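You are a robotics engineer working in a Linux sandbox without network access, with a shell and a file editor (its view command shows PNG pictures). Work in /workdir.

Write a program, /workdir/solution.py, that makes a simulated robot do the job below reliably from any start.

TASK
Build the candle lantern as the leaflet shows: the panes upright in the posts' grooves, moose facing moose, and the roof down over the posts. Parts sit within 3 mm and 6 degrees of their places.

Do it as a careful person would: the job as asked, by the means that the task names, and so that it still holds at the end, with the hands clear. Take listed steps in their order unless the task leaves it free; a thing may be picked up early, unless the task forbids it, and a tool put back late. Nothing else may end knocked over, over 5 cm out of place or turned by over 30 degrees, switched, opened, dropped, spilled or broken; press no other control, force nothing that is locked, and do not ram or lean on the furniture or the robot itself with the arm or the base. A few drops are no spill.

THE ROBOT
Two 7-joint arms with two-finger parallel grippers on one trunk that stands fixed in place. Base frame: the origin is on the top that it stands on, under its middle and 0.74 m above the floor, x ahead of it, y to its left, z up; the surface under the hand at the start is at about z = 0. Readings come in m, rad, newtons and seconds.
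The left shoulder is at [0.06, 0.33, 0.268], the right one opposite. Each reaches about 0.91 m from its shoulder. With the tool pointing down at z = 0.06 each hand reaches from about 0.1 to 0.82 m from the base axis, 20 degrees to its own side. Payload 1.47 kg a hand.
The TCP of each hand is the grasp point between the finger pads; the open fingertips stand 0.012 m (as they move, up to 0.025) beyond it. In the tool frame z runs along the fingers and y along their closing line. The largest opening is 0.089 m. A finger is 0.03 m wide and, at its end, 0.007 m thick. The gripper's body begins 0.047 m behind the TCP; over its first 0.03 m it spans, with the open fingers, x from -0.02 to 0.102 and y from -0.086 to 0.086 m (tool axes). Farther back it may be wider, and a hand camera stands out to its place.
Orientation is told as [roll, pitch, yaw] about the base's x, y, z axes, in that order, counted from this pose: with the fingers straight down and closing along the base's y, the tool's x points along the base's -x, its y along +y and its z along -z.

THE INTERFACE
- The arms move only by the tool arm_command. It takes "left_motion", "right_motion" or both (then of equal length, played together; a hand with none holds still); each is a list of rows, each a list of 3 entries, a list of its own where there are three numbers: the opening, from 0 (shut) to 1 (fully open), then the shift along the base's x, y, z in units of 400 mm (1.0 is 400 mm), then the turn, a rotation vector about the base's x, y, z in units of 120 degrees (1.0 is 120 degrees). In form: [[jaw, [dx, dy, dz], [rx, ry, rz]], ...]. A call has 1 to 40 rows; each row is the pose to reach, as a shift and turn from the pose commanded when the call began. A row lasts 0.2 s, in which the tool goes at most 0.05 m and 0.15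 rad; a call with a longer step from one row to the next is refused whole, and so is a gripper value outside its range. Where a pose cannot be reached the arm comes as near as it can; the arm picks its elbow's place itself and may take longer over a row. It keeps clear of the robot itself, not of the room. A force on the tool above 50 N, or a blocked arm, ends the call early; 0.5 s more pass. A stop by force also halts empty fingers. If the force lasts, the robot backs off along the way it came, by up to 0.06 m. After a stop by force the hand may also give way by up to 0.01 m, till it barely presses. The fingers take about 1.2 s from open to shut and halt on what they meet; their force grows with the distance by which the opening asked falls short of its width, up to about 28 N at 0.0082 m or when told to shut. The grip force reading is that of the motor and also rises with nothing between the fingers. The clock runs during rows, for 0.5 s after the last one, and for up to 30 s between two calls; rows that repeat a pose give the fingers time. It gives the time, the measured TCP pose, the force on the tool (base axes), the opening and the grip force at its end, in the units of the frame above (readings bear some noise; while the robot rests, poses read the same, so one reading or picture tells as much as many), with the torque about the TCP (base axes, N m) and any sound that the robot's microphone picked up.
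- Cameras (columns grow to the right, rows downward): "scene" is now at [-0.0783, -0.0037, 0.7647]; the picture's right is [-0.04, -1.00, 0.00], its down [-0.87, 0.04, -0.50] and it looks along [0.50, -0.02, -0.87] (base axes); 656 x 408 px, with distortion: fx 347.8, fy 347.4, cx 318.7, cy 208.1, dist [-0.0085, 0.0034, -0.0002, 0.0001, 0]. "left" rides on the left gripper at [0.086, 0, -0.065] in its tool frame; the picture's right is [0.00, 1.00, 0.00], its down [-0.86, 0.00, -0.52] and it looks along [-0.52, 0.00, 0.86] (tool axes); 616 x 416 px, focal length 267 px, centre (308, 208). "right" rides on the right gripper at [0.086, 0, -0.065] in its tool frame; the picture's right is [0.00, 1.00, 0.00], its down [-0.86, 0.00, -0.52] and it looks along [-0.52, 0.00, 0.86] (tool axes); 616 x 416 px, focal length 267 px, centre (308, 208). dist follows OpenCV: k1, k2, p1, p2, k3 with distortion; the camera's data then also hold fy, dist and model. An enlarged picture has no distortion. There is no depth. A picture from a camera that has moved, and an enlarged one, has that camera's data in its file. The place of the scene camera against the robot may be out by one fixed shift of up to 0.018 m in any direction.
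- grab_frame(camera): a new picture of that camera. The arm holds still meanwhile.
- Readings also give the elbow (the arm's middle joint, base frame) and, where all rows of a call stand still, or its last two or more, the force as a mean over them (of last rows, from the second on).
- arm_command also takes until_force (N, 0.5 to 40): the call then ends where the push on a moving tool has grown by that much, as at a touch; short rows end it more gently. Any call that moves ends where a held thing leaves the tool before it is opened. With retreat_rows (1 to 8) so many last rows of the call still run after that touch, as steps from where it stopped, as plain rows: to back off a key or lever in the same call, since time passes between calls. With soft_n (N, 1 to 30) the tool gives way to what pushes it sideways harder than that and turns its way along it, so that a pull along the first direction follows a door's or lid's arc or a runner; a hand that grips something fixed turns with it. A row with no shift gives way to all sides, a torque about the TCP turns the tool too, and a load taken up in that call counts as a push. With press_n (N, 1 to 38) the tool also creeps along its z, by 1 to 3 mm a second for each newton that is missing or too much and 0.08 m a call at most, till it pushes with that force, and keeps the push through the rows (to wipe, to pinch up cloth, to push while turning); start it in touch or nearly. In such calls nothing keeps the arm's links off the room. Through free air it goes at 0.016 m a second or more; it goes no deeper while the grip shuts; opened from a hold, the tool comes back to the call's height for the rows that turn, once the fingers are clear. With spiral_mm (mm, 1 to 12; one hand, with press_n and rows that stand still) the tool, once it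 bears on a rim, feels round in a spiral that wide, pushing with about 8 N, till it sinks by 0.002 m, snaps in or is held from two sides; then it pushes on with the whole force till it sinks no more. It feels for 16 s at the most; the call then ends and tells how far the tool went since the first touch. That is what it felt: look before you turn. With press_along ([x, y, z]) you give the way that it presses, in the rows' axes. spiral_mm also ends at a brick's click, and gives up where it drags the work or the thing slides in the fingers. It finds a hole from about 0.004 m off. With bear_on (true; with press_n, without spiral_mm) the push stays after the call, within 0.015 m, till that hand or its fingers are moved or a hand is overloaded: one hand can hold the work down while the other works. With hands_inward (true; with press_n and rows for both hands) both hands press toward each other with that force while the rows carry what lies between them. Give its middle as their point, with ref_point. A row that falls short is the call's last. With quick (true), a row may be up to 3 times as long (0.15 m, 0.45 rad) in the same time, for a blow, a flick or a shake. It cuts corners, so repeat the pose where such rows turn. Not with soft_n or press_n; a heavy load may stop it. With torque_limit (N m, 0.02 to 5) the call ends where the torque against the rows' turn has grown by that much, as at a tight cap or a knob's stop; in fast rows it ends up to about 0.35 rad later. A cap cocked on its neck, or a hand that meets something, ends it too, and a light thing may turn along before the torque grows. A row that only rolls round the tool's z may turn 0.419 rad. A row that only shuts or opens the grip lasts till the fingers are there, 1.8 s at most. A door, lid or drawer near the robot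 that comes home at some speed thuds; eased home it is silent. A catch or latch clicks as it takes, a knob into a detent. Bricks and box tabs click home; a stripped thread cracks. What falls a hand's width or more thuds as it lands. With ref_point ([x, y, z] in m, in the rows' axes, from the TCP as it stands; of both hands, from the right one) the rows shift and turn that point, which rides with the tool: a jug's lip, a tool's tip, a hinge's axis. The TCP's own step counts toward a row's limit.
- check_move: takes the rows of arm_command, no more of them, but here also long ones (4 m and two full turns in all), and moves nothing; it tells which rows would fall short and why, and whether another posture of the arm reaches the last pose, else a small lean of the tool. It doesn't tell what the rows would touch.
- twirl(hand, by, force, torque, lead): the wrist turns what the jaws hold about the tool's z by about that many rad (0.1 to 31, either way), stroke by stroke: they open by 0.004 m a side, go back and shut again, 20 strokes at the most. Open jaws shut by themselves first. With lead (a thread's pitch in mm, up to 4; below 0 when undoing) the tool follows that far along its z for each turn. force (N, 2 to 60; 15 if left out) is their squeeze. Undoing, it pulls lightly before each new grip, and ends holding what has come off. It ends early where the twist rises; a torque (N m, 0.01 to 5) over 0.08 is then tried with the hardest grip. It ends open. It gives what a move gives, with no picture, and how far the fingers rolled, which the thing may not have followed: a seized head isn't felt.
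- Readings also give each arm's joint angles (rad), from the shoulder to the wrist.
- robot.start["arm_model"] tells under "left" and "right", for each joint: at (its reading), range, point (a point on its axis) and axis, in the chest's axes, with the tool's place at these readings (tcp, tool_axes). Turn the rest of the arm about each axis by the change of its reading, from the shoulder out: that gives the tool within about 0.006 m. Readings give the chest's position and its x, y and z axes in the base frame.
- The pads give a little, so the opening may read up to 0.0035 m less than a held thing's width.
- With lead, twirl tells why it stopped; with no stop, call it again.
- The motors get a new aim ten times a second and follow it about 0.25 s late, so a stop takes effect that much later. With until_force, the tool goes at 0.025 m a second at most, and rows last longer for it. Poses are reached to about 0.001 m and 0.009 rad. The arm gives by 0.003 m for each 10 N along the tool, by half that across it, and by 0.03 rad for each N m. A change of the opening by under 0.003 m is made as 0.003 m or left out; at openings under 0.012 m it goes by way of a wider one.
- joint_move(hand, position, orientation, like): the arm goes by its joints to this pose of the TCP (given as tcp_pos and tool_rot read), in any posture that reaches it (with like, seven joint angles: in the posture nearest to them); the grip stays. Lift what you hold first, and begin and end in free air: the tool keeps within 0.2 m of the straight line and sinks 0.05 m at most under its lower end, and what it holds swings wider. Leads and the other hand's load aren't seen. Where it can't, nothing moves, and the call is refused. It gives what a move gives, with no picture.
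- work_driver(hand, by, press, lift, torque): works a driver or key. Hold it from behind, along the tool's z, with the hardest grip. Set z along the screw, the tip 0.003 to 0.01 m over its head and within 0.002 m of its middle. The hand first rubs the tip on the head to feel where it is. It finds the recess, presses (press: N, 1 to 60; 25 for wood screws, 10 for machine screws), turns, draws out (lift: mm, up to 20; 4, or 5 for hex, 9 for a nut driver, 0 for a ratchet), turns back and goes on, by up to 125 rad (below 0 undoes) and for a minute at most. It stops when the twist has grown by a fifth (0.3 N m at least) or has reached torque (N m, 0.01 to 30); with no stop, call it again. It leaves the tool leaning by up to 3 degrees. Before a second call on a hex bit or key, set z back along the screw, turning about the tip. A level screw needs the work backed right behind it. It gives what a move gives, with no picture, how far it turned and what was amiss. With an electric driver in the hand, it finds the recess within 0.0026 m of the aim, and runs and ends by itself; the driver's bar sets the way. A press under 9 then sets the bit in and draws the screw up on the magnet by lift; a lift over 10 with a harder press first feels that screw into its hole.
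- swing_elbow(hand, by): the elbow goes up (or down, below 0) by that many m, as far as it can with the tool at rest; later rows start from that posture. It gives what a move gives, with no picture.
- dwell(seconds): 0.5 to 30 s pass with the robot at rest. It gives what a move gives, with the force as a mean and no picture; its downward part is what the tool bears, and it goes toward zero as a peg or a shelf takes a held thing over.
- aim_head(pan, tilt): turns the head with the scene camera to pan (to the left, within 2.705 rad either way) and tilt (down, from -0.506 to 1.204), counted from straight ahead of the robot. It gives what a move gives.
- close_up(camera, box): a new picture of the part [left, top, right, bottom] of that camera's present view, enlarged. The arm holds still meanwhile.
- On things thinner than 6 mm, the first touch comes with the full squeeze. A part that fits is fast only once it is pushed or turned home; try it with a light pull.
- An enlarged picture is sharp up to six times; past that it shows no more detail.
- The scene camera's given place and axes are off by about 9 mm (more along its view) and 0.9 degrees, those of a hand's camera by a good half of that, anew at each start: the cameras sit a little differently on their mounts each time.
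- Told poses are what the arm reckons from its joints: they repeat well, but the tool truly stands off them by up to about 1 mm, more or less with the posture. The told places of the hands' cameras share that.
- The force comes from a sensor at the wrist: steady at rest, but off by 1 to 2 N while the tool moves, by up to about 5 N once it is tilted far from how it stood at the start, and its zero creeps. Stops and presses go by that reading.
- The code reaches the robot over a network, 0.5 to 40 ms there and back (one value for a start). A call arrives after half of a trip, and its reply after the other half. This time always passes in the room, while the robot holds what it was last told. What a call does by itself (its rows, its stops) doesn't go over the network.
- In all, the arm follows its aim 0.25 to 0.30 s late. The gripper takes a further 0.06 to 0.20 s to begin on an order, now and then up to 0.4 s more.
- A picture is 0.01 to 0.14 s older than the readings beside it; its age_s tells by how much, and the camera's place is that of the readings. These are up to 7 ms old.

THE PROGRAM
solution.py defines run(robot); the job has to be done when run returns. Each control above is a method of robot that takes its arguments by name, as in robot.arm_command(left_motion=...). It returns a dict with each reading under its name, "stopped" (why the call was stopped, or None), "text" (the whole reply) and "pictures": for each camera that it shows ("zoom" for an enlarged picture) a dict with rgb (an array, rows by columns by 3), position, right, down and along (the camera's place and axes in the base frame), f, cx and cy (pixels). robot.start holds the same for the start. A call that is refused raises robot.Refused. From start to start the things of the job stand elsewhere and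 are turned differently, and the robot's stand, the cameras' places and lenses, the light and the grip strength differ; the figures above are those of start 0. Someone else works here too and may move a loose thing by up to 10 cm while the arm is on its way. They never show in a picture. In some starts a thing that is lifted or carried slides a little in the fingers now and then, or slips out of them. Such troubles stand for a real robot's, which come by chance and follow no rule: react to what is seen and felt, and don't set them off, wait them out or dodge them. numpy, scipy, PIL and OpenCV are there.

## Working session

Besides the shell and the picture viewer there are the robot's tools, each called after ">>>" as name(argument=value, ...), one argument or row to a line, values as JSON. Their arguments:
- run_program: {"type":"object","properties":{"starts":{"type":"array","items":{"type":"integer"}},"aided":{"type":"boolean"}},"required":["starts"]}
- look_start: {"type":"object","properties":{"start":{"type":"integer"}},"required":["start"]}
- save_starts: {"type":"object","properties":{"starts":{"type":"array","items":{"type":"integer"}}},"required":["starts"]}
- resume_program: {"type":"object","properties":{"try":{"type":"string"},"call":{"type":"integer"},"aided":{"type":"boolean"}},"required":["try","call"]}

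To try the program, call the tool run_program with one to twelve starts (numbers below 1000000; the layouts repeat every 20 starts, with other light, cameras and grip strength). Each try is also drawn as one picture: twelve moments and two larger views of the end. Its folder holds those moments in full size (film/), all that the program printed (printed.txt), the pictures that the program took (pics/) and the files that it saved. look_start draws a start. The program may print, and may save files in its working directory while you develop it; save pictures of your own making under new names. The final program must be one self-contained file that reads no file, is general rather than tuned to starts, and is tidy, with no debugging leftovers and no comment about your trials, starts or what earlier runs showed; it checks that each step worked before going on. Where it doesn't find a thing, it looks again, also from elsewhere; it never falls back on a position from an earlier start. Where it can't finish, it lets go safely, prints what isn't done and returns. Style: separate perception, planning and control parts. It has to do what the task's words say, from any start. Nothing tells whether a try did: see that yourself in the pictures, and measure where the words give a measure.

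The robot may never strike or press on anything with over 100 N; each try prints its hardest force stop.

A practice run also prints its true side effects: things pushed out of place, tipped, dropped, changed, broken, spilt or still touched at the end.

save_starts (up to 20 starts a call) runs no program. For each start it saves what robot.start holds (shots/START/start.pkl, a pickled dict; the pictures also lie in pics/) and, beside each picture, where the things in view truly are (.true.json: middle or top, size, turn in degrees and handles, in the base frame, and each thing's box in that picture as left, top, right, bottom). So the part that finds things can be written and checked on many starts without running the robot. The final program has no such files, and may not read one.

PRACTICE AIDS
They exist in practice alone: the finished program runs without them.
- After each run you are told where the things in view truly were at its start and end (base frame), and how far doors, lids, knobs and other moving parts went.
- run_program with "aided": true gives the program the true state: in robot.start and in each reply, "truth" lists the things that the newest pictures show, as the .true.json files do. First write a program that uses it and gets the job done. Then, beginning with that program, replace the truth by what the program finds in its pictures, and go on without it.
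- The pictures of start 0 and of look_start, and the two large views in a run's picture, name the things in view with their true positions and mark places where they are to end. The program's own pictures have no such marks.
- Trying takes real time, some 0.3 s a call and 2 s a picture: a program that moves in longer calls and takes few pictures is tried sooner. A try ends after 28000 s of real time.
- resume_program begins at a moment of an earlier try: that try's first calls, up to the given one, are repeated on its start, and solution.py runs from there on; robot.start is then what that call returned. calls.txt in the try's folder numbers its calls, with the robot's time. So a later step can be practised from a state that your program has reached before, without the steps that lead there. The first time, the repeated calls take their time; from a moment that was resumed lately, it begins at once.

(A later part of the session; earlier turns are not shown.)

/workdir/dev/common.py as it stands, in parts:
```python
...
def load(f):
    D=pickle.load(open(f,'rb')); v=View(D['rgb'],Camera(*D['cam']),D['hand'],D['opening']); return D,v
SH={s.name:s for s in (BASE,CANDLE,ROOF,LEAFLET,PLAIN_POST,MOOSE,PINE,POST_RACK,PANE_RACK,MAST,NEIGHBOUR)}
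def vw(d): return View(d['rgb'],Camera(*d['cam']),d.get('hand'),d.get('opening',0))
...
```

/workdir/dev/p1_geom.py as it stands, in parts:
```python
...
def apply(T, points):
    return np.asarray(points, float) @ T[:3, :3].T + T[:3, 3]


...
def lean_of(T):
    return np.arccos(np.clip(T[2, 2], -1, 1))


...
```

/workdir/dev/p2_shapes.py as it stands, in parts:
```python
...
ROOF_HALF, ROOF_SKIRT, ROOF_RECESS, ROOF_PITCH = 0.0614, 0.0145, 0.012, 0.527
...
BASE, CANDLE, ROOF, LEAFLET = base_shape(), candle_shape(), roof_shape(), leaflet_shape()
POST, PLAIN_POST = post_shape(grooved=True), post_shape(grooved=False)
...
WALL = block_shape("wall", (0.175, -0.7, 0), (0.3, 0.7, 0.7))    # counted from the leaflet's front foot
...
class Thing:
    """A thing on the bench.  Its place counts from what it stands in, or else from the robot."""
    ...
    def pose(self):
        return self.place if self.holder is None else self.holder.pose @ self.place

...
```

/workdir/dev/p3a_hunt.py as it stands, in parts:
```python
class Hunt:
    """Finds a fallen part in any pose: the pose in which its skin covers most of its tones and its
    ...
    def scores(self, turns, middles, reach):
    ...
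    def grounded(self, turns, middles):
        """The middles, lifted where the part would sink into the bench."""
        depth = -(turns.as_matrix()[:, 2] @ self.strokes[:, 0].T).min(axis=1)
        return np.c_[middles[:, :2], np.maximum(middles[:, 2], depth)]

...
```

>>> run_program(
  starts=[7,13,4,6,1],
  aided=true,
)

```text
start 7: the program ran to its end; ended at 2232 s after 1296 calls; force stops 0; side effects: none; picture: runs/036_start7/film.png
truly, at the start (base frame, m): lantern base middle [0.179, 0.084, 0.017], turned -49.0 degrees; pillar candle middle [0.375, -0.077, 0.03], turned 78.0 degrees; grooved post middle [0.288, 0.336, 0.075], turned -118.0 degrees; grooved post middle [0.341, 0.308, 0.075], turned -28.0 degrees; grooved post middle [0.26, 0.283, 0.075], turned -28.0 degrees; grooved post middle [0.313, 0.255, 0.075], turned 152.0 degrees; moose pane middle [0.27, -0.185, 0.062], turned -82.0 degrees; pine pane middle [0.283, -0.284, 0.062], turned -82.0 degrees; moose pane middle [0.338, -0.276, 0.062], turned -82.0 degrees; pine pane middle [0.325, -0.177, 0.062], turned -82.0 degrees; copper roof middle [0.055, -0.145, 0.035], turned -116.0 degrees; lantern leaflet middle [0.549, 0.052, 0.133], turned -88.0 degrees; post block middle [0.301, 0.296, 0.012], turned -118.0 degrees; pane block middle [0.304, -0.23, 0.012], turned -82.0 degrees; end plate middle [0.351, 0.552, 0.071], turned -90.0 degrees; filter pad middle [0.351, 0.587, 0.071], turned -90.0 degrees
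truly, at the end (base frame, m): lantern base middle [0.179, 0.084, 0.017], turned -49.0 degrees; pillar candle middle [0.179, 0.083, 0.052], turned -34.0 degrees; grooved post middle [0.175, 0.019, 0.073], turned -139.0 degrees; grooved post middle [0.244, 0.079, 0.073], turned -49.0 degrees; grooved post middle [0.114, 0.088, 0.073], turned 130.0 degrees; moose pane middle [0.21, 0.049, 0.078], turned 41.0 degrees; pine pane middle [0.145, 0.053, 0.078], turned -48.0 degrees; copper roof middle [0.18, 0.084, 0.16], turned -49.0 degrees; end plate middle [0.351, 0.552, 0.071], turned -90.0 degrees; filter pad middle [0.351, 0.587, 0.071], turned -90.0 degrees; hollow frame middle [0.351, 0.622, 0.071], turned -90.0 degrees; filter pad middle [0.351, 0.657, 0.071], turned -90.0 degrees; waffle plate middle [0.351, 0.692, 0.071], turned 90.0 degrees; filter pad middle [0.351, 0.727, 0.071], turned -90.0 degrees; slotted block middle [0.351, 0.64, 0.015], turned -90.0 degrees
Setback: the moose pane is not in its seat
Setback: the moose pane is not between the fingers
Setback: the moose pane is not between the fingers
Setback: the moose pane is not where it was seen
Setback: the moose pane is not where it was seen
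Setback: the moose pane is not where it was seen
Setback: the moose pane is not where it was seen
Setback: no way to reach the moose pane
Setback: no way to reach the moose pane
Setback: the moose pane is not where it was seen
Setback: the moose pane does not go in
Setback: the moose pane is not as it was in the fingers
Setback: the moose pane is not as it was in the fingers
Setback: the moose pane is not where it was seen
Setback: no way to reach the moose pane
Setback: the pine pane is not where it was seen
Setback: INJECTED drop on rack
  search: found [ 205. -235.   45.] lean 9 TRUE ([204.0, -235.0, 48.0], 9)
Setback: INJECTED drop on lantern
  search: fallen [351. 145.  67.] lean 47 TRUE ([325.0, 174.0, 33.0], 132)
  search: fallen [393. 113.  67.] lean 49 TRUE ([362.0, 137.0, 33.0], 132)
  search: fallen [387.  59.  68.] lean 48 TRUE ([357.0, 83.0, 33.0], 132)
Setback: the roof is not where it was seen
  search: fallen [387.  59.  68.] lean 47 TRUE ([357.0, 83.0, 33.0], 132)
Setback: the roof is not where it was seen
  search: fallen [358.  81.  35.] lean 132 TRUE ([357.0, 83.0, 33.0], 132)
  search: found [357.  10.  32.] lean 0 TRUE ([357.0, 10.0, 35.0], 0)
Setback: INJECTED drop on lantern
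  search: found [197. 146. 161.] lean 8 TRUE ([198.0, 147.0, 163.0], 9)
The lantern is built.
real 2978s, 1288 calls

start 13: the program ran to its end; ended at 925 s after 591 calls; force stops 0; side effects: none; picture: runs/036_start13/film.png
truly, at the start (base frame, m): lantern base middle [0.289, 0.033, 0.017], turned -99.0 degrees; pillar candle middle [0.255, 0.171, 0.03], turned 113.0 degrees; grooved post middle [0.275, 0.337, 0.075], turned -75.0 degrees; grooved post middle [0.332, 0.353, 0.075], turned 15.0 degrees; grooved post middle [0.291, 0.279, 0.075], turned 15.0 degrees; grooved post middle [0.348, 0.295, 0.075], turned -165.0 degrees; moose pane middle [0.332, -0.161, 0.062], turned -101.0 degrees; pine pane middle [0.312, -0.259, 0.062], turned -101.0 degrees; moose pane middle [0.367, -0.27, 0.062], turned -101.0 degrees; pine pane middle [0.387, -0.172, 0.062], turned -101.0 degrees; copper roof middle [0.114, -0.134, 0.035], turned -67.0 degrees; lantern leaflet middle [0.561, 0.025, 0.133], turned -81.0 degrees; pane block middle [0.35, -0.215, 0.012], turned -101.0 degrees; post block middle [0.311, 0.316, 0.012], turned -75.0 degrees; end plate middle [0.401, 0.552, 0.071], turned -90.0 degrees
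truly, at the end (base frame, m): lantern base middle [0.289, 0.034, 0.017], turned -99.0 degrees; pillar candle middle [0.289, 0.033, 0.052], turned 134.0 degrees; grooved post middle [0.327, -0.019, 0.073], turned -99.0 degrees; grooved post middle [0.342, 0.072, 0.073], turned -9.0 degrees; grooved post middle [0.25, 0.086, 0.073], turned 81.0 degrees; grooved post middle [0.237, -0.005, 0.073], turned 170.0 degrees; moose pane middle [0.335, 0.026, 0.078], turned -100.0 degrees; pine pane middle [0.282, -0.012, 0.078], turned 171.0 degrees; moose pane middle [0.244, 0.04, 0.078], turned -98.0 degrees; pine pane middle [0.295, 0.079, 0.078], turned 171.0 degrees; copper roof middle [0.456, 0.056, 0.033], turned 56.0 degrees; end plate middle [0.401, 0.552, 0.071], turned -90.0 degrees; filter pad middle [0.401, 0.587, 0.071], turned -90.0 degrees; hollow frame middle [0.401, 0.622, 0.071], turned -90.0 degrees; filter pad middle [0.401, 0.657, 0.071], turned -90.0 degrees; waffle plate middle [0.401, 0.692, 0.071], turned 90.0 degrees
Setback: INJECTED drop on rack
  search: found [ 265. -267.   49.] lean 10 TRUE ([265.0, -266.0, 51.0], 11)
Setback: INJECTED drop on lantern
  search: fallen [437. -12.  37.] lean 145 TRUE ([438.0, -10.0, 34.0], 145)
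  search: fallen [453.  58.  35.] lean 132 TRUE ([456.0, 56.0, 33.0], 132)
Setback: no way to reach the roof
  search: fallen [454.  58.  35.] lean 132 TRUE ([456.0, 56.0, 33.0], 132)
Setback: no way to reach the roof
  search: fallen [454.  58.  37.] lean 132 TRUE ([456.0, 56.0, 33.0], 132)
Setback: no way to reach the roof
  search: fallen [454.  58.  36.] lean 132 TRUE ([456.0, 56.0, 33.0], 132)
Setback: no way to reach the roof
  search: fallen [454.  58.  36.] lean 132 TRUE ([456.0, 56.0, 33.0], 132)
Setback: no way to reach the roof
  search: fallen [454.  58.  35.] lean 132 TRUE ([456.0, 56.0, 33.0], 132)
Setback: no way to reach the roof
  search: fallen [454.  58.  36.] lean 132 TRUE ([456.0, 56.0, 33.0], 132)
Setback: no way to reach the roof
  search: fallen [454.  59.  35.] lean 132 TRUE ([456.0, 56.0, 33.0], 132)
Setback: no way to reach the roof
  search: fallen [454.  58.  36.] lean 132 TRUE ([456.0, 56.0, 33.0], 132)
Setback: no way to reach the roof
  search: fallen [454.  58.  35.] lean 132 TRUE ([456.0, 56.0, 33.0], 132)
Setback: no way to reach the roof
  search: fallen [454.  58.  35.] lean 132 TRUE ([456.0, 56.0, 33.0], 132)
Setback: no way to reach the roof
Not done: roof
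real 1326s, 578 calls

start 4: the program ran to its end; ended at 1132 s after 714 calls; force stops 0; side effects: none; picture: runs/036_start4/film.png
truly, at the start (base frame, m): lantern base middle [0.358, 0.018, 0.017], turned 1.0 degrees; pillar candle middle [0.202, 0.049, 0.03], turned 129.0 degrees; grooved post middle [0.301, 0.231, 0.075], turned -120.0 degrees; grooved post middle [0.353, 0.2, 0.075], turned -30.0 degrees; grooved post middle [0.271, 0.179, 0.075], turned -30.0 degrees; grooved post middle [0.323, 0.149, 0.075], turned 150.0 degrees; moose pane middle [0.394, -0.197, 0.062], turned -93.0 degrees; pine pane middle [0.389, -0.296, 0.062], turned -93.0 degrees; moose pane middle [0.444, -0.299, 0.062], turned -93.0 degrees; pine pane middle [0.45, -0.2, 0.062], turned -93.0 degrees; copper roof middle [0.128, -0.174, 0.035], turned -35.0 degrees; lantern leaflet middle [0.561, 0.122, 0.133], turned -91.0 degrees; pane block middle [0.419, -0.248, 0.012], turned -93.0 degrees; post block middle [0.312, 0.19, 0.012], turned -120.0 degrees
truly, at the end (base frame, m): lantern base middle [0.358, 0.017, 0.017], turned 1.0 degrees; grooved post middle [0.313, -0.03, 0.073], turned -179.0 degrees; grooved post middle [0.405, -0.028, 0.073], turned -90.0 degrees; grooved post middle [0.404, 0.064, 0.073], turned 4.0 degrees; grooved post middle [0.312, 0.062, 0.073], turned 91.0 degrees; moose pane middle [0.405, 0.017, 0.078], turned -90.0 degrees; moose pane middle [0.313, 0.016, 0.078], turned -90.0 degrees; pine pane middle [0.358, 0.063, 0.078], turned 1.0 degrees; copper roof middle [0.358, 0.017, 0.16], turned -179.0 degrees; filter pad middle [0.401, 0.537, 0.071], turned -90.0 degrees; hollow frame middle [0.401, 0.572,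 0.071], turned -90.0 degrees; end plate middle [0.401, 0.502, 0.071], turned -90.0 degrees; filter pad middle [0.401, 0.607, 0.071], turned -90.0 degrees; pressure gauge middle [0.226, 0.64, 0.021], turned -90.0 degrees; waffle plate middle [0.401, 0.642, 0.071], turned 90.0 degrees; filter pad middle [0.401, 0.677, 0.071], turned -90.0 degrees
Setback: INJECTED drop on rack
  search: found [ 348. -160.   47.] lean 10 TRUE ([349.0, -159.0, 50.0], 11)
Setback: INJECTED drop on lantern
  search: found [390. -22. 162.] lean 9 TRUE ([391.0, -22.0, 165.0], 9)
Setback: INJECTED drop on lantern
  search: fallen [310.  89.  74.] lean 65 TRUE ([312.0, 138.0, 53.0], 114)
  search: fallen [267.  87.  69.] lean 70 TRUE ([265.0, 136.0, 51.0], 110)
  search: fallen [253.  94.  68.] lean 48 TRUE ([240.0, 132.0, 33.0], 132)
  search: fallen [216.  78.  67.] lean 49 TRUE ([200.0, 115.0, 33.0], 132)
Setback: the roof is not where it was seen
  search: fallen [216.  78.  67.] lean 47 TRUE ([200.0, 115.0, 33.0], 132)
Setback: the roof is not where it was seen
  search: fallen [216.  78.  67.] lean 48 TRUE ([200.0, 115.0, 33.0], 132)
Setback: the roof is not where it was seen
  search: fallen [216.  78.  67.] lean 48 TRUE ([200.0, 115.0, 33.0], 132)
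Setback: the roof is not where it was seen
  search: fallen [215.  78.  68.] lean 48 TRUE ([200.0, 115.0, 33.0], 132)
  search: fallen [203.   5.  35.] lean 132 TRUE ([203.0, 8.0, 33.0], 132)
Setback: the right arm was stopped: stopped in row 3 (right hand): the held thing left the tool; the commanded pose is now the measured one
  search: found [ 250. -173.   32.] lean 0 TRUE ([250.0, -173.0, 35.0], 0)
The lantern is built.
real 1514s, 702 calls

start 6: the program ran to its end; ended at 981 s after 648 calls; force stops 0; side effects: cl roof was dropped, not set down; picture: runs/036_start6/film.png
truly, at the start (base frame, m): lantern base middle [0.382, 0.052, 0.017], turned 65.0 degrees; pillar candle middle [0.235, 0.155, 0.03], turned -72.0 degrees; grooved post middle [0.346, 0.315, 0.075], turned -71.0 degrees; grooved post middle [0.403, 0.334, 0.075], turned 19.0 degrees; grooved post middle [0.365, 0.258, 0.075], turned 19.0 degrees; grooved post middle [0.422, 0.277, 0.075], turned -161.0 degrees; moose pane middle [0.379, -0.184, 0.062], turned -109.0 degrees; pine pane middle [0.346, -0.279, 0.062], turned -109.0 degrees; moose pane middle [0.399, -0.297, 0.062], turned -109.0 degrees; pine pane middle [0.432, -0.202, 0.062], turned -109.0 degrees; copper roof middle [0.115, -0.183, 0.035], turned -71.0 degrees; lantern leaflet middle [0.591, 0.082, 0.133], turned -92.0 degrees; pane block middle [0.389, -0.241, 0.012], turned -109.0 degrees; post block middle [0.384, 0.296, 0.012], turned -71.0 degrees
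truly, at the end (base frame, m): lantern base middle [0.382, 0.052, 0.017], turned 64.0 degrees; grooved post middle [0.32, 0.031, 0.073], turned 154.0 degrees; grooved post middle [0.36, 0.113, 0.073], turned 63.0 degrees; grooved post middle [0.443, 0.074, 0.073], turned -26.0 degrees; grooved post middle [0.403, -0.009, 0.073], turned -115.0 degrees; moose pane middle [0.423, 0.033, 0.078], turned -116.0 degrees; pine pane middle [0.361, 0.011, 0.078], turned 153.0 degrees; moose pane middle [0.34, 0.072, 0.078], turned -116.0 degrees; pine pane middle [0.401, 0.094, 0.078], turned 154.0 degrees; copper roof middle [0.383, 0.053, 0.16], turned 64.0 degrees; end plate middle [0.401, 0.552, 0.071], turned -90.0 degrees; filter pad middle [0.401, 0.587, 0.071], turned -90.0 degrees; hollow frame middle [0.401, 0.622, 0.071], turned -90.0 degrees; filter pad middle [0.401, 0.657, 0.071], turned -90.0 degrees; pressure gauge middle [0.226, 0.69, 0.021], turned -90.0 degrees; waffle plate middle [0.401, 0.692, 0.071], turned 90.0 degrees
Setback: INJECTED drop on rack
  search: found [ 263. -167.   32.] lean 0 TRUE ([264.0, -167.0, 35.0], 0)
Setback: INJECTED drop on lantern
  search: fallen [196. 285.  36.] lean 132 TRUE ([199.0, 285.0, 33.0], 132)
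  search: fallen [252. 220.  67.] lean 49 TRUE ([270.0, 255.0, 33.0], 132)
  search: fallen [243. 232.  35.] lean 132 TRUE ([244.0, 234.0, 33.0], 132)
  search: found [230. 200.  32.] lean 0 TRUE ([231.0, 200.0, 35.0], 0)
Setback: INJECTED drop on lantern
  search: fallen [ 478. -103.   36.] lean 132 TRUE ([480.0, -101.0, 33.0], 132)
  search: fallen [ 460. -162.   67.] lean 48 TRUE ([484.0, -130.0, 33.0], 132)
Setback: the roof is not where it was seen
  search: fallen [ 483. -132.   35.] lean 131 TRUE ([484.0, -130.0, 33.0], 132)
  search: found [ 246. -213.   32.] lean 0 TRUE ([247.0, -213.0, 35.0], 0)
The lantern is built.
real 1322s, 639 calls

start 1: the program ran to its end; ended at 797 s after 526 calls; force stops 0; side effects: cl roof was dropped, not set down; picture: runs/036_start1/film.png
truly, at the start (base frame, m): lantern base middle [0.36, 0.036, 0.017], turned 91.0 degrees; pillar candle middle [0.486, 0.109, 0.03], turned 21.0 degrees; grooved post middle [0.401, 0.284, 0.075], turned -103.0 degrees; grooved post middle [0.459, 0.271, 0.075], turned -13.0 degrees; grooved post middle [0.387, 0.226, 0.075], turned -13.0 degrees; grooved post middle [0.446, 0.212, 0.075], turned 167.0 degrees; moose pane middle [0.401, -0.244, 0.062], turned -63.0 degrees; pine pane middle [0.445, -0.333, 0.062], turned -63.0 degrees; moose pane middle [0.495, -0.308, 0.062], turned -63.0 degrees; pine pane middle [0.451, -0.219, 0.062], turned -63.0 degrees; copper roof middle [0.128, -0.127, 0.035], turned 9.0 degrees; pane block middle [0.448, -0.276, 0.012], turned -63.0 degrees; post block middle [0.423, 0.248, 0.012], turned -103.0 degrees; lantern leaflet middle [0.641, 0.07, 0.133], turned -95.0 degrees; end plate middle [0.451, 0.502, 0.071],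 turned -90.0 degrees
truly, at the end (base frame, m): lantern base middle [0.359, 0.035, 0.017], turned 91.0 degrees; pillar candle middle [0.359, 0.035, 0.052], turned 54.0 degrees; grooved post middle [0.314, -0.012, 0.073], turned -178.0 degrees; grooved post middle [0.406, -0.01, 0.073], turned -89.0 degrees; grooved post middle [0.404, 0.082, 0.073], turned 1.0 degrees; grooved post middle [0.312, 0.08, 0.073], turned 91.0 degrees; moose pane middle [0.405, 0.036, 0.078], turned -89.0 degrees; pine pane middle [0.359, -0.011, 0.078], turned 0.0 degrees; moose pane middle [0.313, 0.035, 0.078], turned 91.0 degrees; pine pane middle [0.357, 0.081, 0.078], turned 1.0 degrees; copper roof middle [0.358, 0.035, 0.16], turned 91.0 degrees; pressure gauge middle [0.276, 0.64, 0.021], turned -90.0 degrees; filter pad middle [0.451, 0.537, 0.071], turned -90.0 degrees; hollow frame middle [0.451, 0.572, 0.071], turned -90.0 degrees; end plate middle [0.451, 0.502, 0.071], turned -90.0 degrees; filter pad middle [0.451, 0.607, 0.071], turned -90.0 degrees
Setback: INJECTED drop on rack
  search: found [ 469. -190.   48.] lean 12 TRUE ([467.0, -189.0, 50.0], 12)
Setback: INJECTED drop on lantern
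  search: fallen [489.  -0.  71.] lean 41 TRUE ([505.0, 30.0, 33.0], 138)
  search: fallen [495.  -8.  35.] lean 132 TRUE ([496.0, -6.0, 33.0], 132)
  search: found [179. 147.  32.] lean 0 TRUE ([179.0, 147.0, 35.0], 0)
Setback: INJECTED drop on lantern
  search: fallen [509.  43.  35.] lean 132 TRUE ([511.0, 44.0, 33.0], 132)
  search: found [249. 200.  32.] lean 0 TRUE ([249.0, 200.0, 35.0], 0)
The lantern is built.
real 1065s, 520 calls
```

```bash
cd /workdir; ./ctx 036_start7 'not in its seat' 42 2 | cut -c1-200
```

```text
c220 r 2 [148.9 117.6 267.5] [0.0, 0.0, 0.721] F [0.2, 0.4, -0.3] w 0.0028 e0.56 
c220 MEASURE_LOAD right
c221 TRUE in hand moose pane [-1.07 0.14 -44.5 ] tilt 0 yaw 0
c221 fit v46 pane end s0.97 n50 [148.9 117.4 167.5] y41.2 r[-3. -0.] d [0. 0.1 -0. ] [-3. 0. -1.]
c221 grip [0.1 -0.2 -100. ] y-0.0 r[-3. 1.]
c222 r 5 g4 [140.5 111.4 244. ] [0.007, -0.115, 0.722] F [0.2, 0.2, -0.5] w 0.0028 e0.56 
c223 r 2 [142.1 111.1 243.6] [0.007, -0.113, 0.721] F [0.1, 0.5, -0.4] w 0.0028 e0.56 
c224 r 2 [141.9 111.9 243.3] [0.007, -0.113, 0.721] F [0.3, 0.6, -0.2] w 0.0028 e0.56 
c225 r 6 g4 [141.2 111.7 235.6] [0.0, -0.108, 0.723] F [-0.1, 0.2, -0.3] w 0.0028 e0.56 
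c226 r 3 g4 [139. 109.4 236.1] [0.0, -0.108, 0.723] F [0.0, 0.5, -0.6] w 0.0028 e0.56 
c227 r 8 g4 [147.1 116.2 232.5] [0.0, -0.005, 0.722] F [0.3, 0.2, -0.5] w 0.0028 e0.56 
c228 r 5 g4 [148.5 117.2 224.7] [0.0, -0.005, 0.722] F [0.4, 0.6, -0.3] w 0.0028 e0.56 
c229 r 28 g6 [148.1 118.2 122.1] [-0.001, -0.002, 0.725] F [0.2, 0.3, 0.4] w 0.0028 e0.55 TOUCH row 28
c229 inserted True [0.3 46.2 22.1] y0.1 r[-4. -1.]
c229 LET_GO right base
c230 r 2 [148.1 118.2 122.1] [-0.001, -0.002, 0.725] F [0.3, 0.3, 0.1] w 0.0241 e0.55 
c231 r 4 [148.2 117.4 162.6] [-0.001, -0.002, 0.725] F [0.4, 0.5, -0.4] w 0.0241 e0.56 
c231 INSPECT right moose pane 
c232 check right hand would fall short: (row 14: the arm would meet the other arm; short by 0.0 m and 0.07 rad; another posture of the arm reaches the last pose)
c233 check right hand would fall short: (row 8: the arm would meet the other arm; short by 0.004 m and 0.209 rad; another posture of the arm reaches the last pose)
c234 check right hand would fall short: (row 14: the arm would meet the other arm; short by 0.002 m and 0.157 rad; another posture of the arm reaches the last pose)
c235 check right hand would fall short: (row 8: the arm would meet the other arm; short by 0.002 m and 0.087 rad; another posture of the arm reaches the last pose)
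c236 check right hand would fall short: (row 8: the arm would meet the other arm; short by 0.0 m and 0.157 rad; another posture of the arm reaches the last pose)
c237 check right hand would fall short: (row 8: the arm would meet the other arm; short by 0.001 m and 0.192 rad; another posture of the arm reaches the last pose)
c238 check right hand would fall short: (row 7: the arm would meet the other arm; short by 0.001 m and 0.105 rad; another posture of the arm reaches the last pose)
c239 check right hand would fall short: (row 8: the arm would meet the other arm; short by 0.0 m and 0.07 rad; another posture of the arm reaches the last pose)
c240 check right hand would fall short: (row 14: the arm would meet the other arm; short by 0.0 m and 0.07 rad; another posture of the arm reaches the last pose)
c241 check right hand would fall short: (row 8: the arm would meet the other arm; short by 0.001 m and 0.262 rad; another posture of the arm reaches the last pose)
c242 check right hand would fall short: (row 13: the arm would meet the other arm; short by 0.001 m and 0.052 rad; no clear posture reaches the last pose from here; it does wi
c243 check right hand would fall short: (row 8: the arm would meet the other arm; short by 0.002 m and 0.14 rad; no clear posture reaches the last pose from here; it does with
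c244 check right hand would fall short: (row 8: the arm would meet the other arm; short by 0.0 m and 0.209 rad; another posture of the arm reaches the last pose)
c245 check right hand would fall short: (row 8: the arm would meet the other arm; short by 0.0 m and 0.209 rad; another posture of the arm reaches the last pose)
c246 check right hand would fall short: (row 7: the arm would meet the other arm; short by 0.001 m and 0.105 rad; another posture of the arm reaches the last pose)
c247 check right hand would fall short: (row 8: the arm would meet the other arm; short by 0.0 m and 0.087 rad; another posture of the arm reaches the last pose)
c248 check right hand would fall short: (row 6: the arm would meet the other arm; short by 0.011 m and 0.052 rad; no clear posture reaches the last pose from here; it does wit
c249 check right hand would fall short: (row 9: the arm would meet the other arm; short by 0.025 m and 0.105 rad; no clear posture reaches the last pose from here; it does wit
c250 check right hand would fall short: (row 6: the arm would meet the other arm; short by 0.018 m and 0.07 rad; no clear posture reaches the last pose from here; it does with
c251 check right hand would fall short: (row 9: the arm would meet the other arm; short by 0.025 m and 0.105 rad; no clear posture reaches the last pose from here; it does wit
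c252 check right hand would fall short: (row 8: the arm would meet the other arm; short by 0.031 m and 0.0 rad; no clear posture reaches the last pose from here; it does with 
c253 check right hand would fall short: (row 10: the arm would meet the other arm; short by 0.015 m and 0.017 rad; no clear posture reaches the last pose from here; it does wi
c254 check right hand would fall short: (row 7: the arm would meet the other arm; short by 0.011 m and 0.017 rad; no clear posture reaches the last pose from here)
c255 check right hand would fall short: (row 10: the arm would meet the other arm; short by 0.015 m and 0.017 rad; no clear posture reaches the last pose from here)
c255 SETBACK the moose pane is not in its seat
c255 TAKE_STOCK
c257 r 29 [240.4 -540.6 399.5] [0.0, 0.0, -2.199] F [0.6, 0.1, 0.1] w 0.0241 e0.53 
```

```bash
cd /workdir; awk '/not in its seat/{f=1} f' runs/036_start7/log.txt | grep "SETBACK\|plan \|searched\|HAND_OVER\|LAY_DOWN\|STOW\|inserted\|grip \|PUSH_CL\|TRUE" | head -84 | cut -c6-150
```

```text
c255 SETBACK the moose pane is not in its seat
c277 searched False True [ 332.11 -175.72   57.  ] lean 17
c286 plan 8.58 left  [ 316.6 -176.6  108.7] y99.4 r[  15. -287.] [148.4 117.8 132. ] y41.4 r[-0.  0.]
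c293 plan 8.15 left  [ 318.7 -177.7  102. ] y99.1 r[   6. -235.] [148.4 117.8 122. ] y41.4 r[-0.  0.]
c297 SETBACK the moose pane is not between the fingers
c335 searched False True [ 330.61 -174.56   59.57] lean 20
c336 plan 14.22 right SIDE w0.081 [ 352.6 -169.2   46.6] y-166.3 r[ 47. 514.]
c340 plan 8.27 right  [ 317.6 -180.   113.5] y-82.0 r[ 135. -272.] [148.4 117.8 132. ] y41.4 r[-0.  0.]
c344 SETBACK the moose pane is not between the fingers
c386 searched False True [ 364.86 -195.5    64.82] lean 55
c387 plan 9.23 right SIDE w0.003 [ 375.4 -219.8   98.2] y97.4 r[394. 228.]
c393 SETBACK the moose pane is not where it was seen
c415 searched False True [ 331.18 -180.59   59.06] lean 22
c416 plan 14.16 right SIDE w0.081 [ 354.1 -179.    46.7] y-175.9 r[-237.  447.]
c422 SETBACK the moose pane is not where it was seen
c444 searched False True [ 328.89 -170.79   60.11] lean 21
c445 plan 15.03 right SIDE w0.081 [ 347.7 -165.6   57.4] y-164.7 r[-122.  444.]
c451 SETBACK the moose pane is not where it was seen
c499 searched False True [ 369.31 -220.94   66.37] lean 27
c502 plan 3.21 left  [ 374.8 -197.2  114.6] y105.8 r[-439.  102.] [148.4 117.8 132. ] y41.4 r[-0.  0.]
c508 SETBACK the moose pane is not where it was seen
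c546 searched False True [ 329.64 -176.97   59.25] lean 19
c547 plan 15.31 right SIDE w0.081 [ 351.6 -171.7   46.2] y-166.5 r[-116.  485.]
c551 plan 1.51 right  [ 282.3 -283.2  106. ] y98.6 r[-0.  0.] [213.3 113.8 122. ] y131.4 r[-0.  0.]
c552 plan 1.51 right  [ 282.3 -283.2  106. ] y98.6 r[-0.  0.] [213.3 113.8 122. ] y131.4 r[-0.  0.]
c556 plan 1.55 right  [ 281.7 -284.4  106. ] y98.4 r[-0.  0.] [213.3 113.8 122. ] y131.4 r[-0.  0.]
c563 plan 1.18 right  [213.5 113.6 122.5] y131.4 r[4. 3.]
c566    TRUE in hand pine pane [  0.16   0.23 -44.7 ] tilt 0 yaw -179
c573 grip [  -0.2    0.  -100.6] y-0.0 r[0. 5.]
c575    TRUE in hand pine pane [  0.54  -0.1  -44.5 ] tilt 0 yaw 180
c575 grip [   0.9   -0.2 -100.6] y0.1 r[1. 5.]
c581 inserted True [46.6  0.4 22. ] y90.0 r[ 2. -1.]
c586 SETBACK no way to reach the moose pane
c634 searched False True [ 328.81 -175.     54.81] lean 17
c635 plan 15.79 right SIDE w0.081 [ 347.6 -171.1   50.6] y-168.3 r[-107.  514.]
c638 SETBACK no way to reach the moose pane
c686 searched False True [ 365.65 -190.87   63.56] lean 57
c689 plan 7.64 left  [ 363.5 -145.7   93. ] y108.4 r[-608.   51.] [148.4 118.  132. ] y-138.6 r[-227.  257.]
c695 SETBACK the moose pane is not where it was seen
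c721 searched False True [ 335.33 -173.65   67.06] lean 18
c722 plan 7.67 right  [ 319.9 -179.9  118.4] y98.3 r[ 116. -286.] [148.4 118.  132. ] y41.4 r[-0.  0.]
c726 plan 7.71 right  [ 322.8 -177.6  118.5] y97.8 r[  57. -207.] [148.4 118.  132. ] y41.4 r[-0.  0.]
c733 plan 1.71 right  [147.5 117.1 133.6] y41.4 r[  9. -10.]
c737    TRUE in hand pine pane [ -1.05   0.78 -56.39] tilt 1 yaw 180
c744 grip [  -0.2   -0.  -112.6] y0.0 r[-0. 13.]
c746    TRUE in hand pine pane [ -1.27  -0.25 -56.59] tilt 1 yaw 179
c746 grip [  -4.4   -0.4 -112.6] y0.1 r[-2. 13.]
c750 inserted False [ -2.   45.7 176.4] y0.3 r[  -1. -108.]
c753    TRUE in hand pine pane [ -1.34   0.21 -59.69] tilt 1 yaw 180
c759 grip [  -4.5   -0.4 -120.1] y0.1 r[-2. 13.]
c761    TRUE in hand pine pane [ -0.62  -0.   -64.1 ] tilt 1 yaw 180
c761 grip [ -11.4   -0.1 -120.1] y0.1 r[ 0. 13.]
c766 inserted False [ -3.2  45.2 168. ] y0.1 r[ -4. -39.]
c769    TRUE in hand pine pane [ -0.7    0.11 -63.9 ] tilt 1 yaw -180
c775 grip [ -11.4   -0.1 -119.9] y0.1 r[ 0. 13.]
c777    TRUE in hand pine pane [ -0.87  -0.56 -67.69] tilt 1 yaw 180
c777 grip [ -16.8    0.2 -119.8] y-0.1 r[-0. 13.]
c780 inserted False [  2.3  46.5 176.8] y-0.2 r[   3. -112.]
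c780 SETBACK the moose pane does not go in
c783    TRUE in hand pine pane [ -1.3   -0.04 -67.6 ] tilt 1 yaw -180
c783 STOW right
c797 plan 1.32 left  [340. -20. 100.] y65.4 r[-0.  0.] [148.4 118.  122. ] y41.5 r[-0.  0.]
c801 plan 1.36 left  [337.9 -22.  100. ] y65.1 r[4. 9.] [148.4 118.  122. ] y41.5 r[-0.  0.]
c808 plan 1.34 left  [148.5 118.1 121.7] y41.5 r[ 3. -3.]
c811    TRUE in hand pine pane [-12.8    0.21 -43.19] tilt 0 yaw 0
c818 grip [ -0.5   0.  -99.7] y0.0 r[0. 4.]
c820    TRUE in hand pine pane [-12.98  -0.33 -43.21] tilt 0 yaw 0
c820 SETBACK the moose pane is not as it was in the fingers
c823    TRUE in hand pine pane [-11.77  -0.49 -47.65] tilt 3 yaw 0
c824 plan 1.36 left  [148.3 118.4 121.7] y41.4 r[ 3. -3.]
c827    TRUE in hand pine pane [-12.07  -0.02 -47.18] tilt 3 yaw 0
c833 grip [   4.2    0.  -103.1] y0.0 r[  0. -48.]
c839 grip [   4.1    0.  -102.6] y0.0 r[  0. -48.]
c841    TRUE in hand pine pane [-11.78   0.21 -47.11] tilt 0 yaw 0
c841 SETBACK the moose pane is not as it was in the fingers
c844    TRUE in hand pine pane [-10.82  -0.69 -49.88] tilt 5 yaw 0
c844 STOW left
c850 plan 1.32 left  [337.1 -21.6 100. ] y65.1 r[-0.  0.] [148.2 118.1 122. ] y41.4 r[-0.  0.]
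c856 SETBACK the moose pane is not where it was seen
c894 searched False True [192.04  91.09  50.16] lean 119
c894 SETBACK no way to reach the moose pane
c916 searched False True [157.57 124.04  79.16] lean 1
c917 plan 3.67 left  [157.  123.9 133.2] y40.3 r[  3. -10.] [148.2 118.1 132. ] y41.4 r[-0.  0.]
c921 plan 2.27 left  [154.4 121.4 133. ] y41.4 r[6. 9.] [148.2 118.1 132. ] y41.4 r[-0.  0.]
```

```bash
cd /workdir; awk '/not in its seat/{f=1} f' runs/036_start7/log.txt | grep "hunt\|searched" | head -60 | cut -c6-150; ls runs/036_start*/hunt*.pkl | wc -l
```

```text
c265 hunt 1 s0.31 [ 277.33 -204.49   69.62] lean 19
c271 hunt 3 s0.24 [ 356.97 -215.74   68.46] lean 48
c277 hunt 5 s0.46 [ 332.11 -175.72   57.  ] lean 17
c277 searched False True [ 332.11 -175.72   57.  ] lean 17
c307 hunt 1 s0.30 [ 278.54 -214.11   69.5 ] lean 28
c313 hunt 3 s0.28 [ 330.29 -175.15   61.41] lean 20
c321 hunt 5 s0.32 [ 330.44 -175.08   59.48] lean 19
c329 hunt 7 s0.39 [ 279.46 -194.96   63.6 ] lean 22
c335 hunt 9 s0.52 [ 330.61 -174.56   59.57] lean 20
c335 searched False True [ 330.61 -174.56   59.57] lean 20
c354 hunt 1 s0.24 [193.48  85.19  18.63] lean 93
c362 hunt 3 s0.36 [153.54 125.01  70.76] lean 3
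c370 hunt 5 s0.35 [154.08 124.51  73.47] lean 2
c378 hunt 7 s0.36 [154.2  124.36  73.38] lean 2
c386 hunt 9 s0.49 [ 364.86 -195.5    64.82] lean 55
c386 searched False True [ 364.86 -195.5    64.82] lean 55
c403 hunt 1 s0.31 [ 277.03 -202.48   64.52] lean 15
c409 hunt 3 s0.25 [ 351.99 -222.56   59.22] lean 5
c415 hunt 5 s0.42 [ 331.18 -180.59   59.06] lean 22
c415 searched False True [ 331.18 -180.59   59.06] lean 22
c432 hunt 1 s0.27 [ 273.35 -193.87   68.47] lean 8
c438 hunt 3 s0.28 [ 328.78 -170.42   58.19] lean 21
c444 hunt 5 s0.50 [ 328.89 -170.79   60.11] lean 21
c444 searched False True [ 328.89 -170.79   60.11] lean 21
c461 hunt 1 s0.25 [190.94  83.76  24.39] lean 96
c469 hunt 3 s0.36 [154.13 124.05  74.66] lean 1
c477 hunt 5 s0.36 [154.13 124.05  74.66] lean 1
c485 hunt 7 s0.36 [154.28 124.01  72.75] lean 1
c493 hunt 9 s0.36 [153.94 124.4   72.18] lean 1
c499 hunt 11 s0.46 [ 369.31 -220.94   66.37] lean 27
c499 searched False True [ 369.31 -220.94   66.37] lean 27
c518 hunt 1 s0.24 [171.23  82.67  59.53] lean 167
c526 hunt 3 s0.36 [140.09 112.26  75.13] lean 1
c534 hunt 5 s0.36 [140.09 112.27  75.32] lean 1
c540 hunt 7 s0.36 [140.09 112.27  75.32] lean 1
c546 hunt 9 s0.49 [ 329.64 -176.97   59.25] lean 19
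c546 searched False True [ 329.64 -176.97   59.25] lean 19
c596 hunt 1 s0.31 [203.7   80.16  41.23] lean 88
c604 hunt 3 s0.26 [174.8  108.29  72.7 ] lean 143
c612 hunt 5 s0.26 [173.93 108.45  72.25] lean 143
c620 hunt 7 s0.27 [ 329.48 -175.07   54.92] lean 18
c628 hunt 9 s0.27 [192.36  92.43  47.85] lean 59
c634 hunt 11 s0.50 [ 328.81 -175.     54.81] lean 17
c634 searched False True [ 328.81 -175.     54.81] lean 17
c648 hunt 1 s0.31 [210.15 100.24  22.67] lean 106
c656 hunt 3 s0.24 [192.75  92.9   49.97] lean 64
c664 hunt 5 s0.24 [192.91  93.43  50.31] lean 69
c672 hunt 7 s0.25 [193.04  92.59  50.1 ] lean 64
c680 hunt 9 s0.24 [183.36  99.44  38.18] lean 132
c686 hunt 11 s0.51 [ 365.65 -190.87   63.56] lean 57
c686 searched False True [ 365.65 -190.87   63.56] lean 57
c705 hunt 1 s0.30 [213.2   81.92   9.24] lean 94
c713 hunt 3 s0.24 [184.86  88.03  56.13] lean 106
c721 hunt 5 s0.41 [ 335.33 -173.65   67.06] lean 18
c721 searched False True [ 335.33 -173.65   67.06] lean 18
c860 hunt 1 s0.30 [198.19  80.05  60.1 ] lean 92
c866 hunt 3 s0.26 [186.82  86.32  68.94] lean 93
c874 hunt 5 s0.32 [193.21  90.39  51.98] lean 121
c880 hunt 7 s0.32 [193.17  90.11  52.48] lean 121
c888 hunt 9 s0.32 [193.96  90.33  53.26] lean 120
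126
```

```bash
cd /workdir; cat > dev/t30.py <<'E'
exec(open('dev/common.py').read())
from multiprocessing import Pool
SH.update({'wall':WALL}); SH['post']=POST
def one(f):
    D=pickle.load(open(f,'rb'))
    if D['name']!='roof' or len(D['views'])!=3: return ''
    views=[vw(d) for d in D['views']]; things=[Thing(SH[n],T) for n,T in D['known'] if n in SH and n!='mast']
    H=Hunt(views,ROOF,things,np.random.default_rng(0)); T=D['pose']; U=T@pose((0,0,ROOF_SKIRT),(np.pi,0,0))
    def sc(T): return H.scores(Rotation.from_matrix(T[None,:3,:3]),apply(T,ROOF.middle)[None],0.001)[0]
    def climb(T):
        r=np.random.default_rng(0); t=Rotation.from_matrix(T[None,:3,:3]); m=apply(T,ROOF.middle)[None]
        for step in np.geomspace(.004,.0005,20):
            c=r.normal(0,step,(200,6))*(r.random((200,6))<.5); c[0]=0
            tt=t[[0]*200]*Rotation.from_rotvec(c[:,3:]/.05); mm=H.grounded(tt,m+c[:,:3]); s=H.scores(tt,mm,.001); k=s.argmax(); t,m=tt[[k]],mm[[k]]
        return s[k]
    return '%s lean %.0f s%.2f | twin %.2f -> %.2f\n'%(f[5:],np.degrees(lean_of(T)),sc(T),sc(U),climb(U))
if __name__=='__main__': print(''.join(Pool(2).map(one,sorted(glob.glob('runs/036_start[1467]/hunt*.pkl')))))
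E
python3 dev/t30.py; grep -n "^SEATS" -A3 dev/p2_shapes.py; sed -n '/^class Thing/,/^def /p' dev/p2_shapes.py
```

```text
036_start1/hunt358.pkl lean 41 s0.41 | twin 0.40 -> 0.40
036_start1/hunt390.pkl lean 132 s0.61 | twin 0.53 -> 0.54
036_start1/hunt457.pkl lean 132 s0.66 | twin 0.63 -> 0.63
036_start4/hunt403.pkl lean 65 s0.99 | twin 0.98 -> 0.98
036_start4/hunt434.pkl lean 70 s1.05 | twin 1.04 -> 1.04
036_start4/hunt468.pkl lean 48 s1.09 | twin 1.06 -> 1.06
036_start4/hunt499.pkl lean 49 s1.19 | twin 1.17 -> 1.17
036_start4/hunt527.pkl lean 47 s1.20 | twin 1.18 -> 1.16
036_start4/hunt555.pkl lean 48 s1.21 | twin 1.17 -> 1.16
036_start4/hunt583.pkl lean 48 s1.20 | twin 1.16 -> 1.16
036_start4/hunt611.pkl lean 48 s1.19 | twin 1.15 -> 1.15
036_start4/hunt640.pkl lean 132 s1.05 | twin 0.98 -> 0.99
036_start6/hunt385.pkl lean 132 s0.90 | twin 0.72 -> 0.72
036_start6/hunt426.pkl lean 49 s1.08 | twin 1.07 -> 1.08
036_start6/hunt455.pkl lean 132 s0.98 | twin 0.95 -> 0.96
036_start6/hunt520.pkl lean 132 s0.66 | twin 0.57 -> 0.58
036_start6/hunt549.pkl lean 48 s0.91 | twin 0.91 -> 0.91
036_start6/hunt577.pkl lean 131 s0.90 | twin 0.88 -> 0.89
036_start7/hunt1091.pkl lean 47 s1.14 | twin 1.09 -> 1.09
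036_start7/hunt1120.pkl lean 49 s1.02 | twin 1.02 -> 1.02
036_start7/hunt1149.pkl lean 48 s1.06 | twin 1.04 -> 1.05
036_start7/hunt1175.pkl lean 47 s1.04 | twin 1.03 -> 1.03
036_start7/hunt1201.pkl lean 132 s1.05 | twin 1.04 -> 1.04

273:SEATS = {CANDLE: [upright(0, 0, BASE_TOP)], POST: POST_SEATS, PLAIN_POST: POST_SEATS,
274-         MOOSE: PANE_SEATS, PINE: PANE_SEATS, ROOF: [upright(0, 0, POST_TOP - ROOF_RECESS)]}
275-LEAFLET_STEPS = ((CANDLE,), (POST, PLAIN_POST), (MOOSE,), (PINE,), (ROOF,))
276-
class Thing:
    """A thing on the bench.  Its place counts from what it stands in, or else from the robot."""

    def __init__(self, shape, place, holder=None):
        self.shape, self.place, self.holder = shape, place, holder
        self.home = None       # a part as it last stood
        self.lost = False      # it is not where it was last seen
        self.fallen = False    # it may lie or lean any way

    @property
    def pose(self):
        return self.place if self.holder is None else self.holder.pose @ self.place

    @property
    def held(self):
        return self.holder is not None and self.holder.shape is HAND

    @property
    def middle(self):
        return apply(self.pose, self.shape.middle)

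    def put(self, T, holder=None):
        self.place, self.holder = T if holder is None else inverse(holder.pose) @ T, holder

    def solids(self):
        return [solid.at(self.pose) for solid in self.shape.solids]

    def points(self):
        return apply(self.pose, self.shape.skeleton)
```

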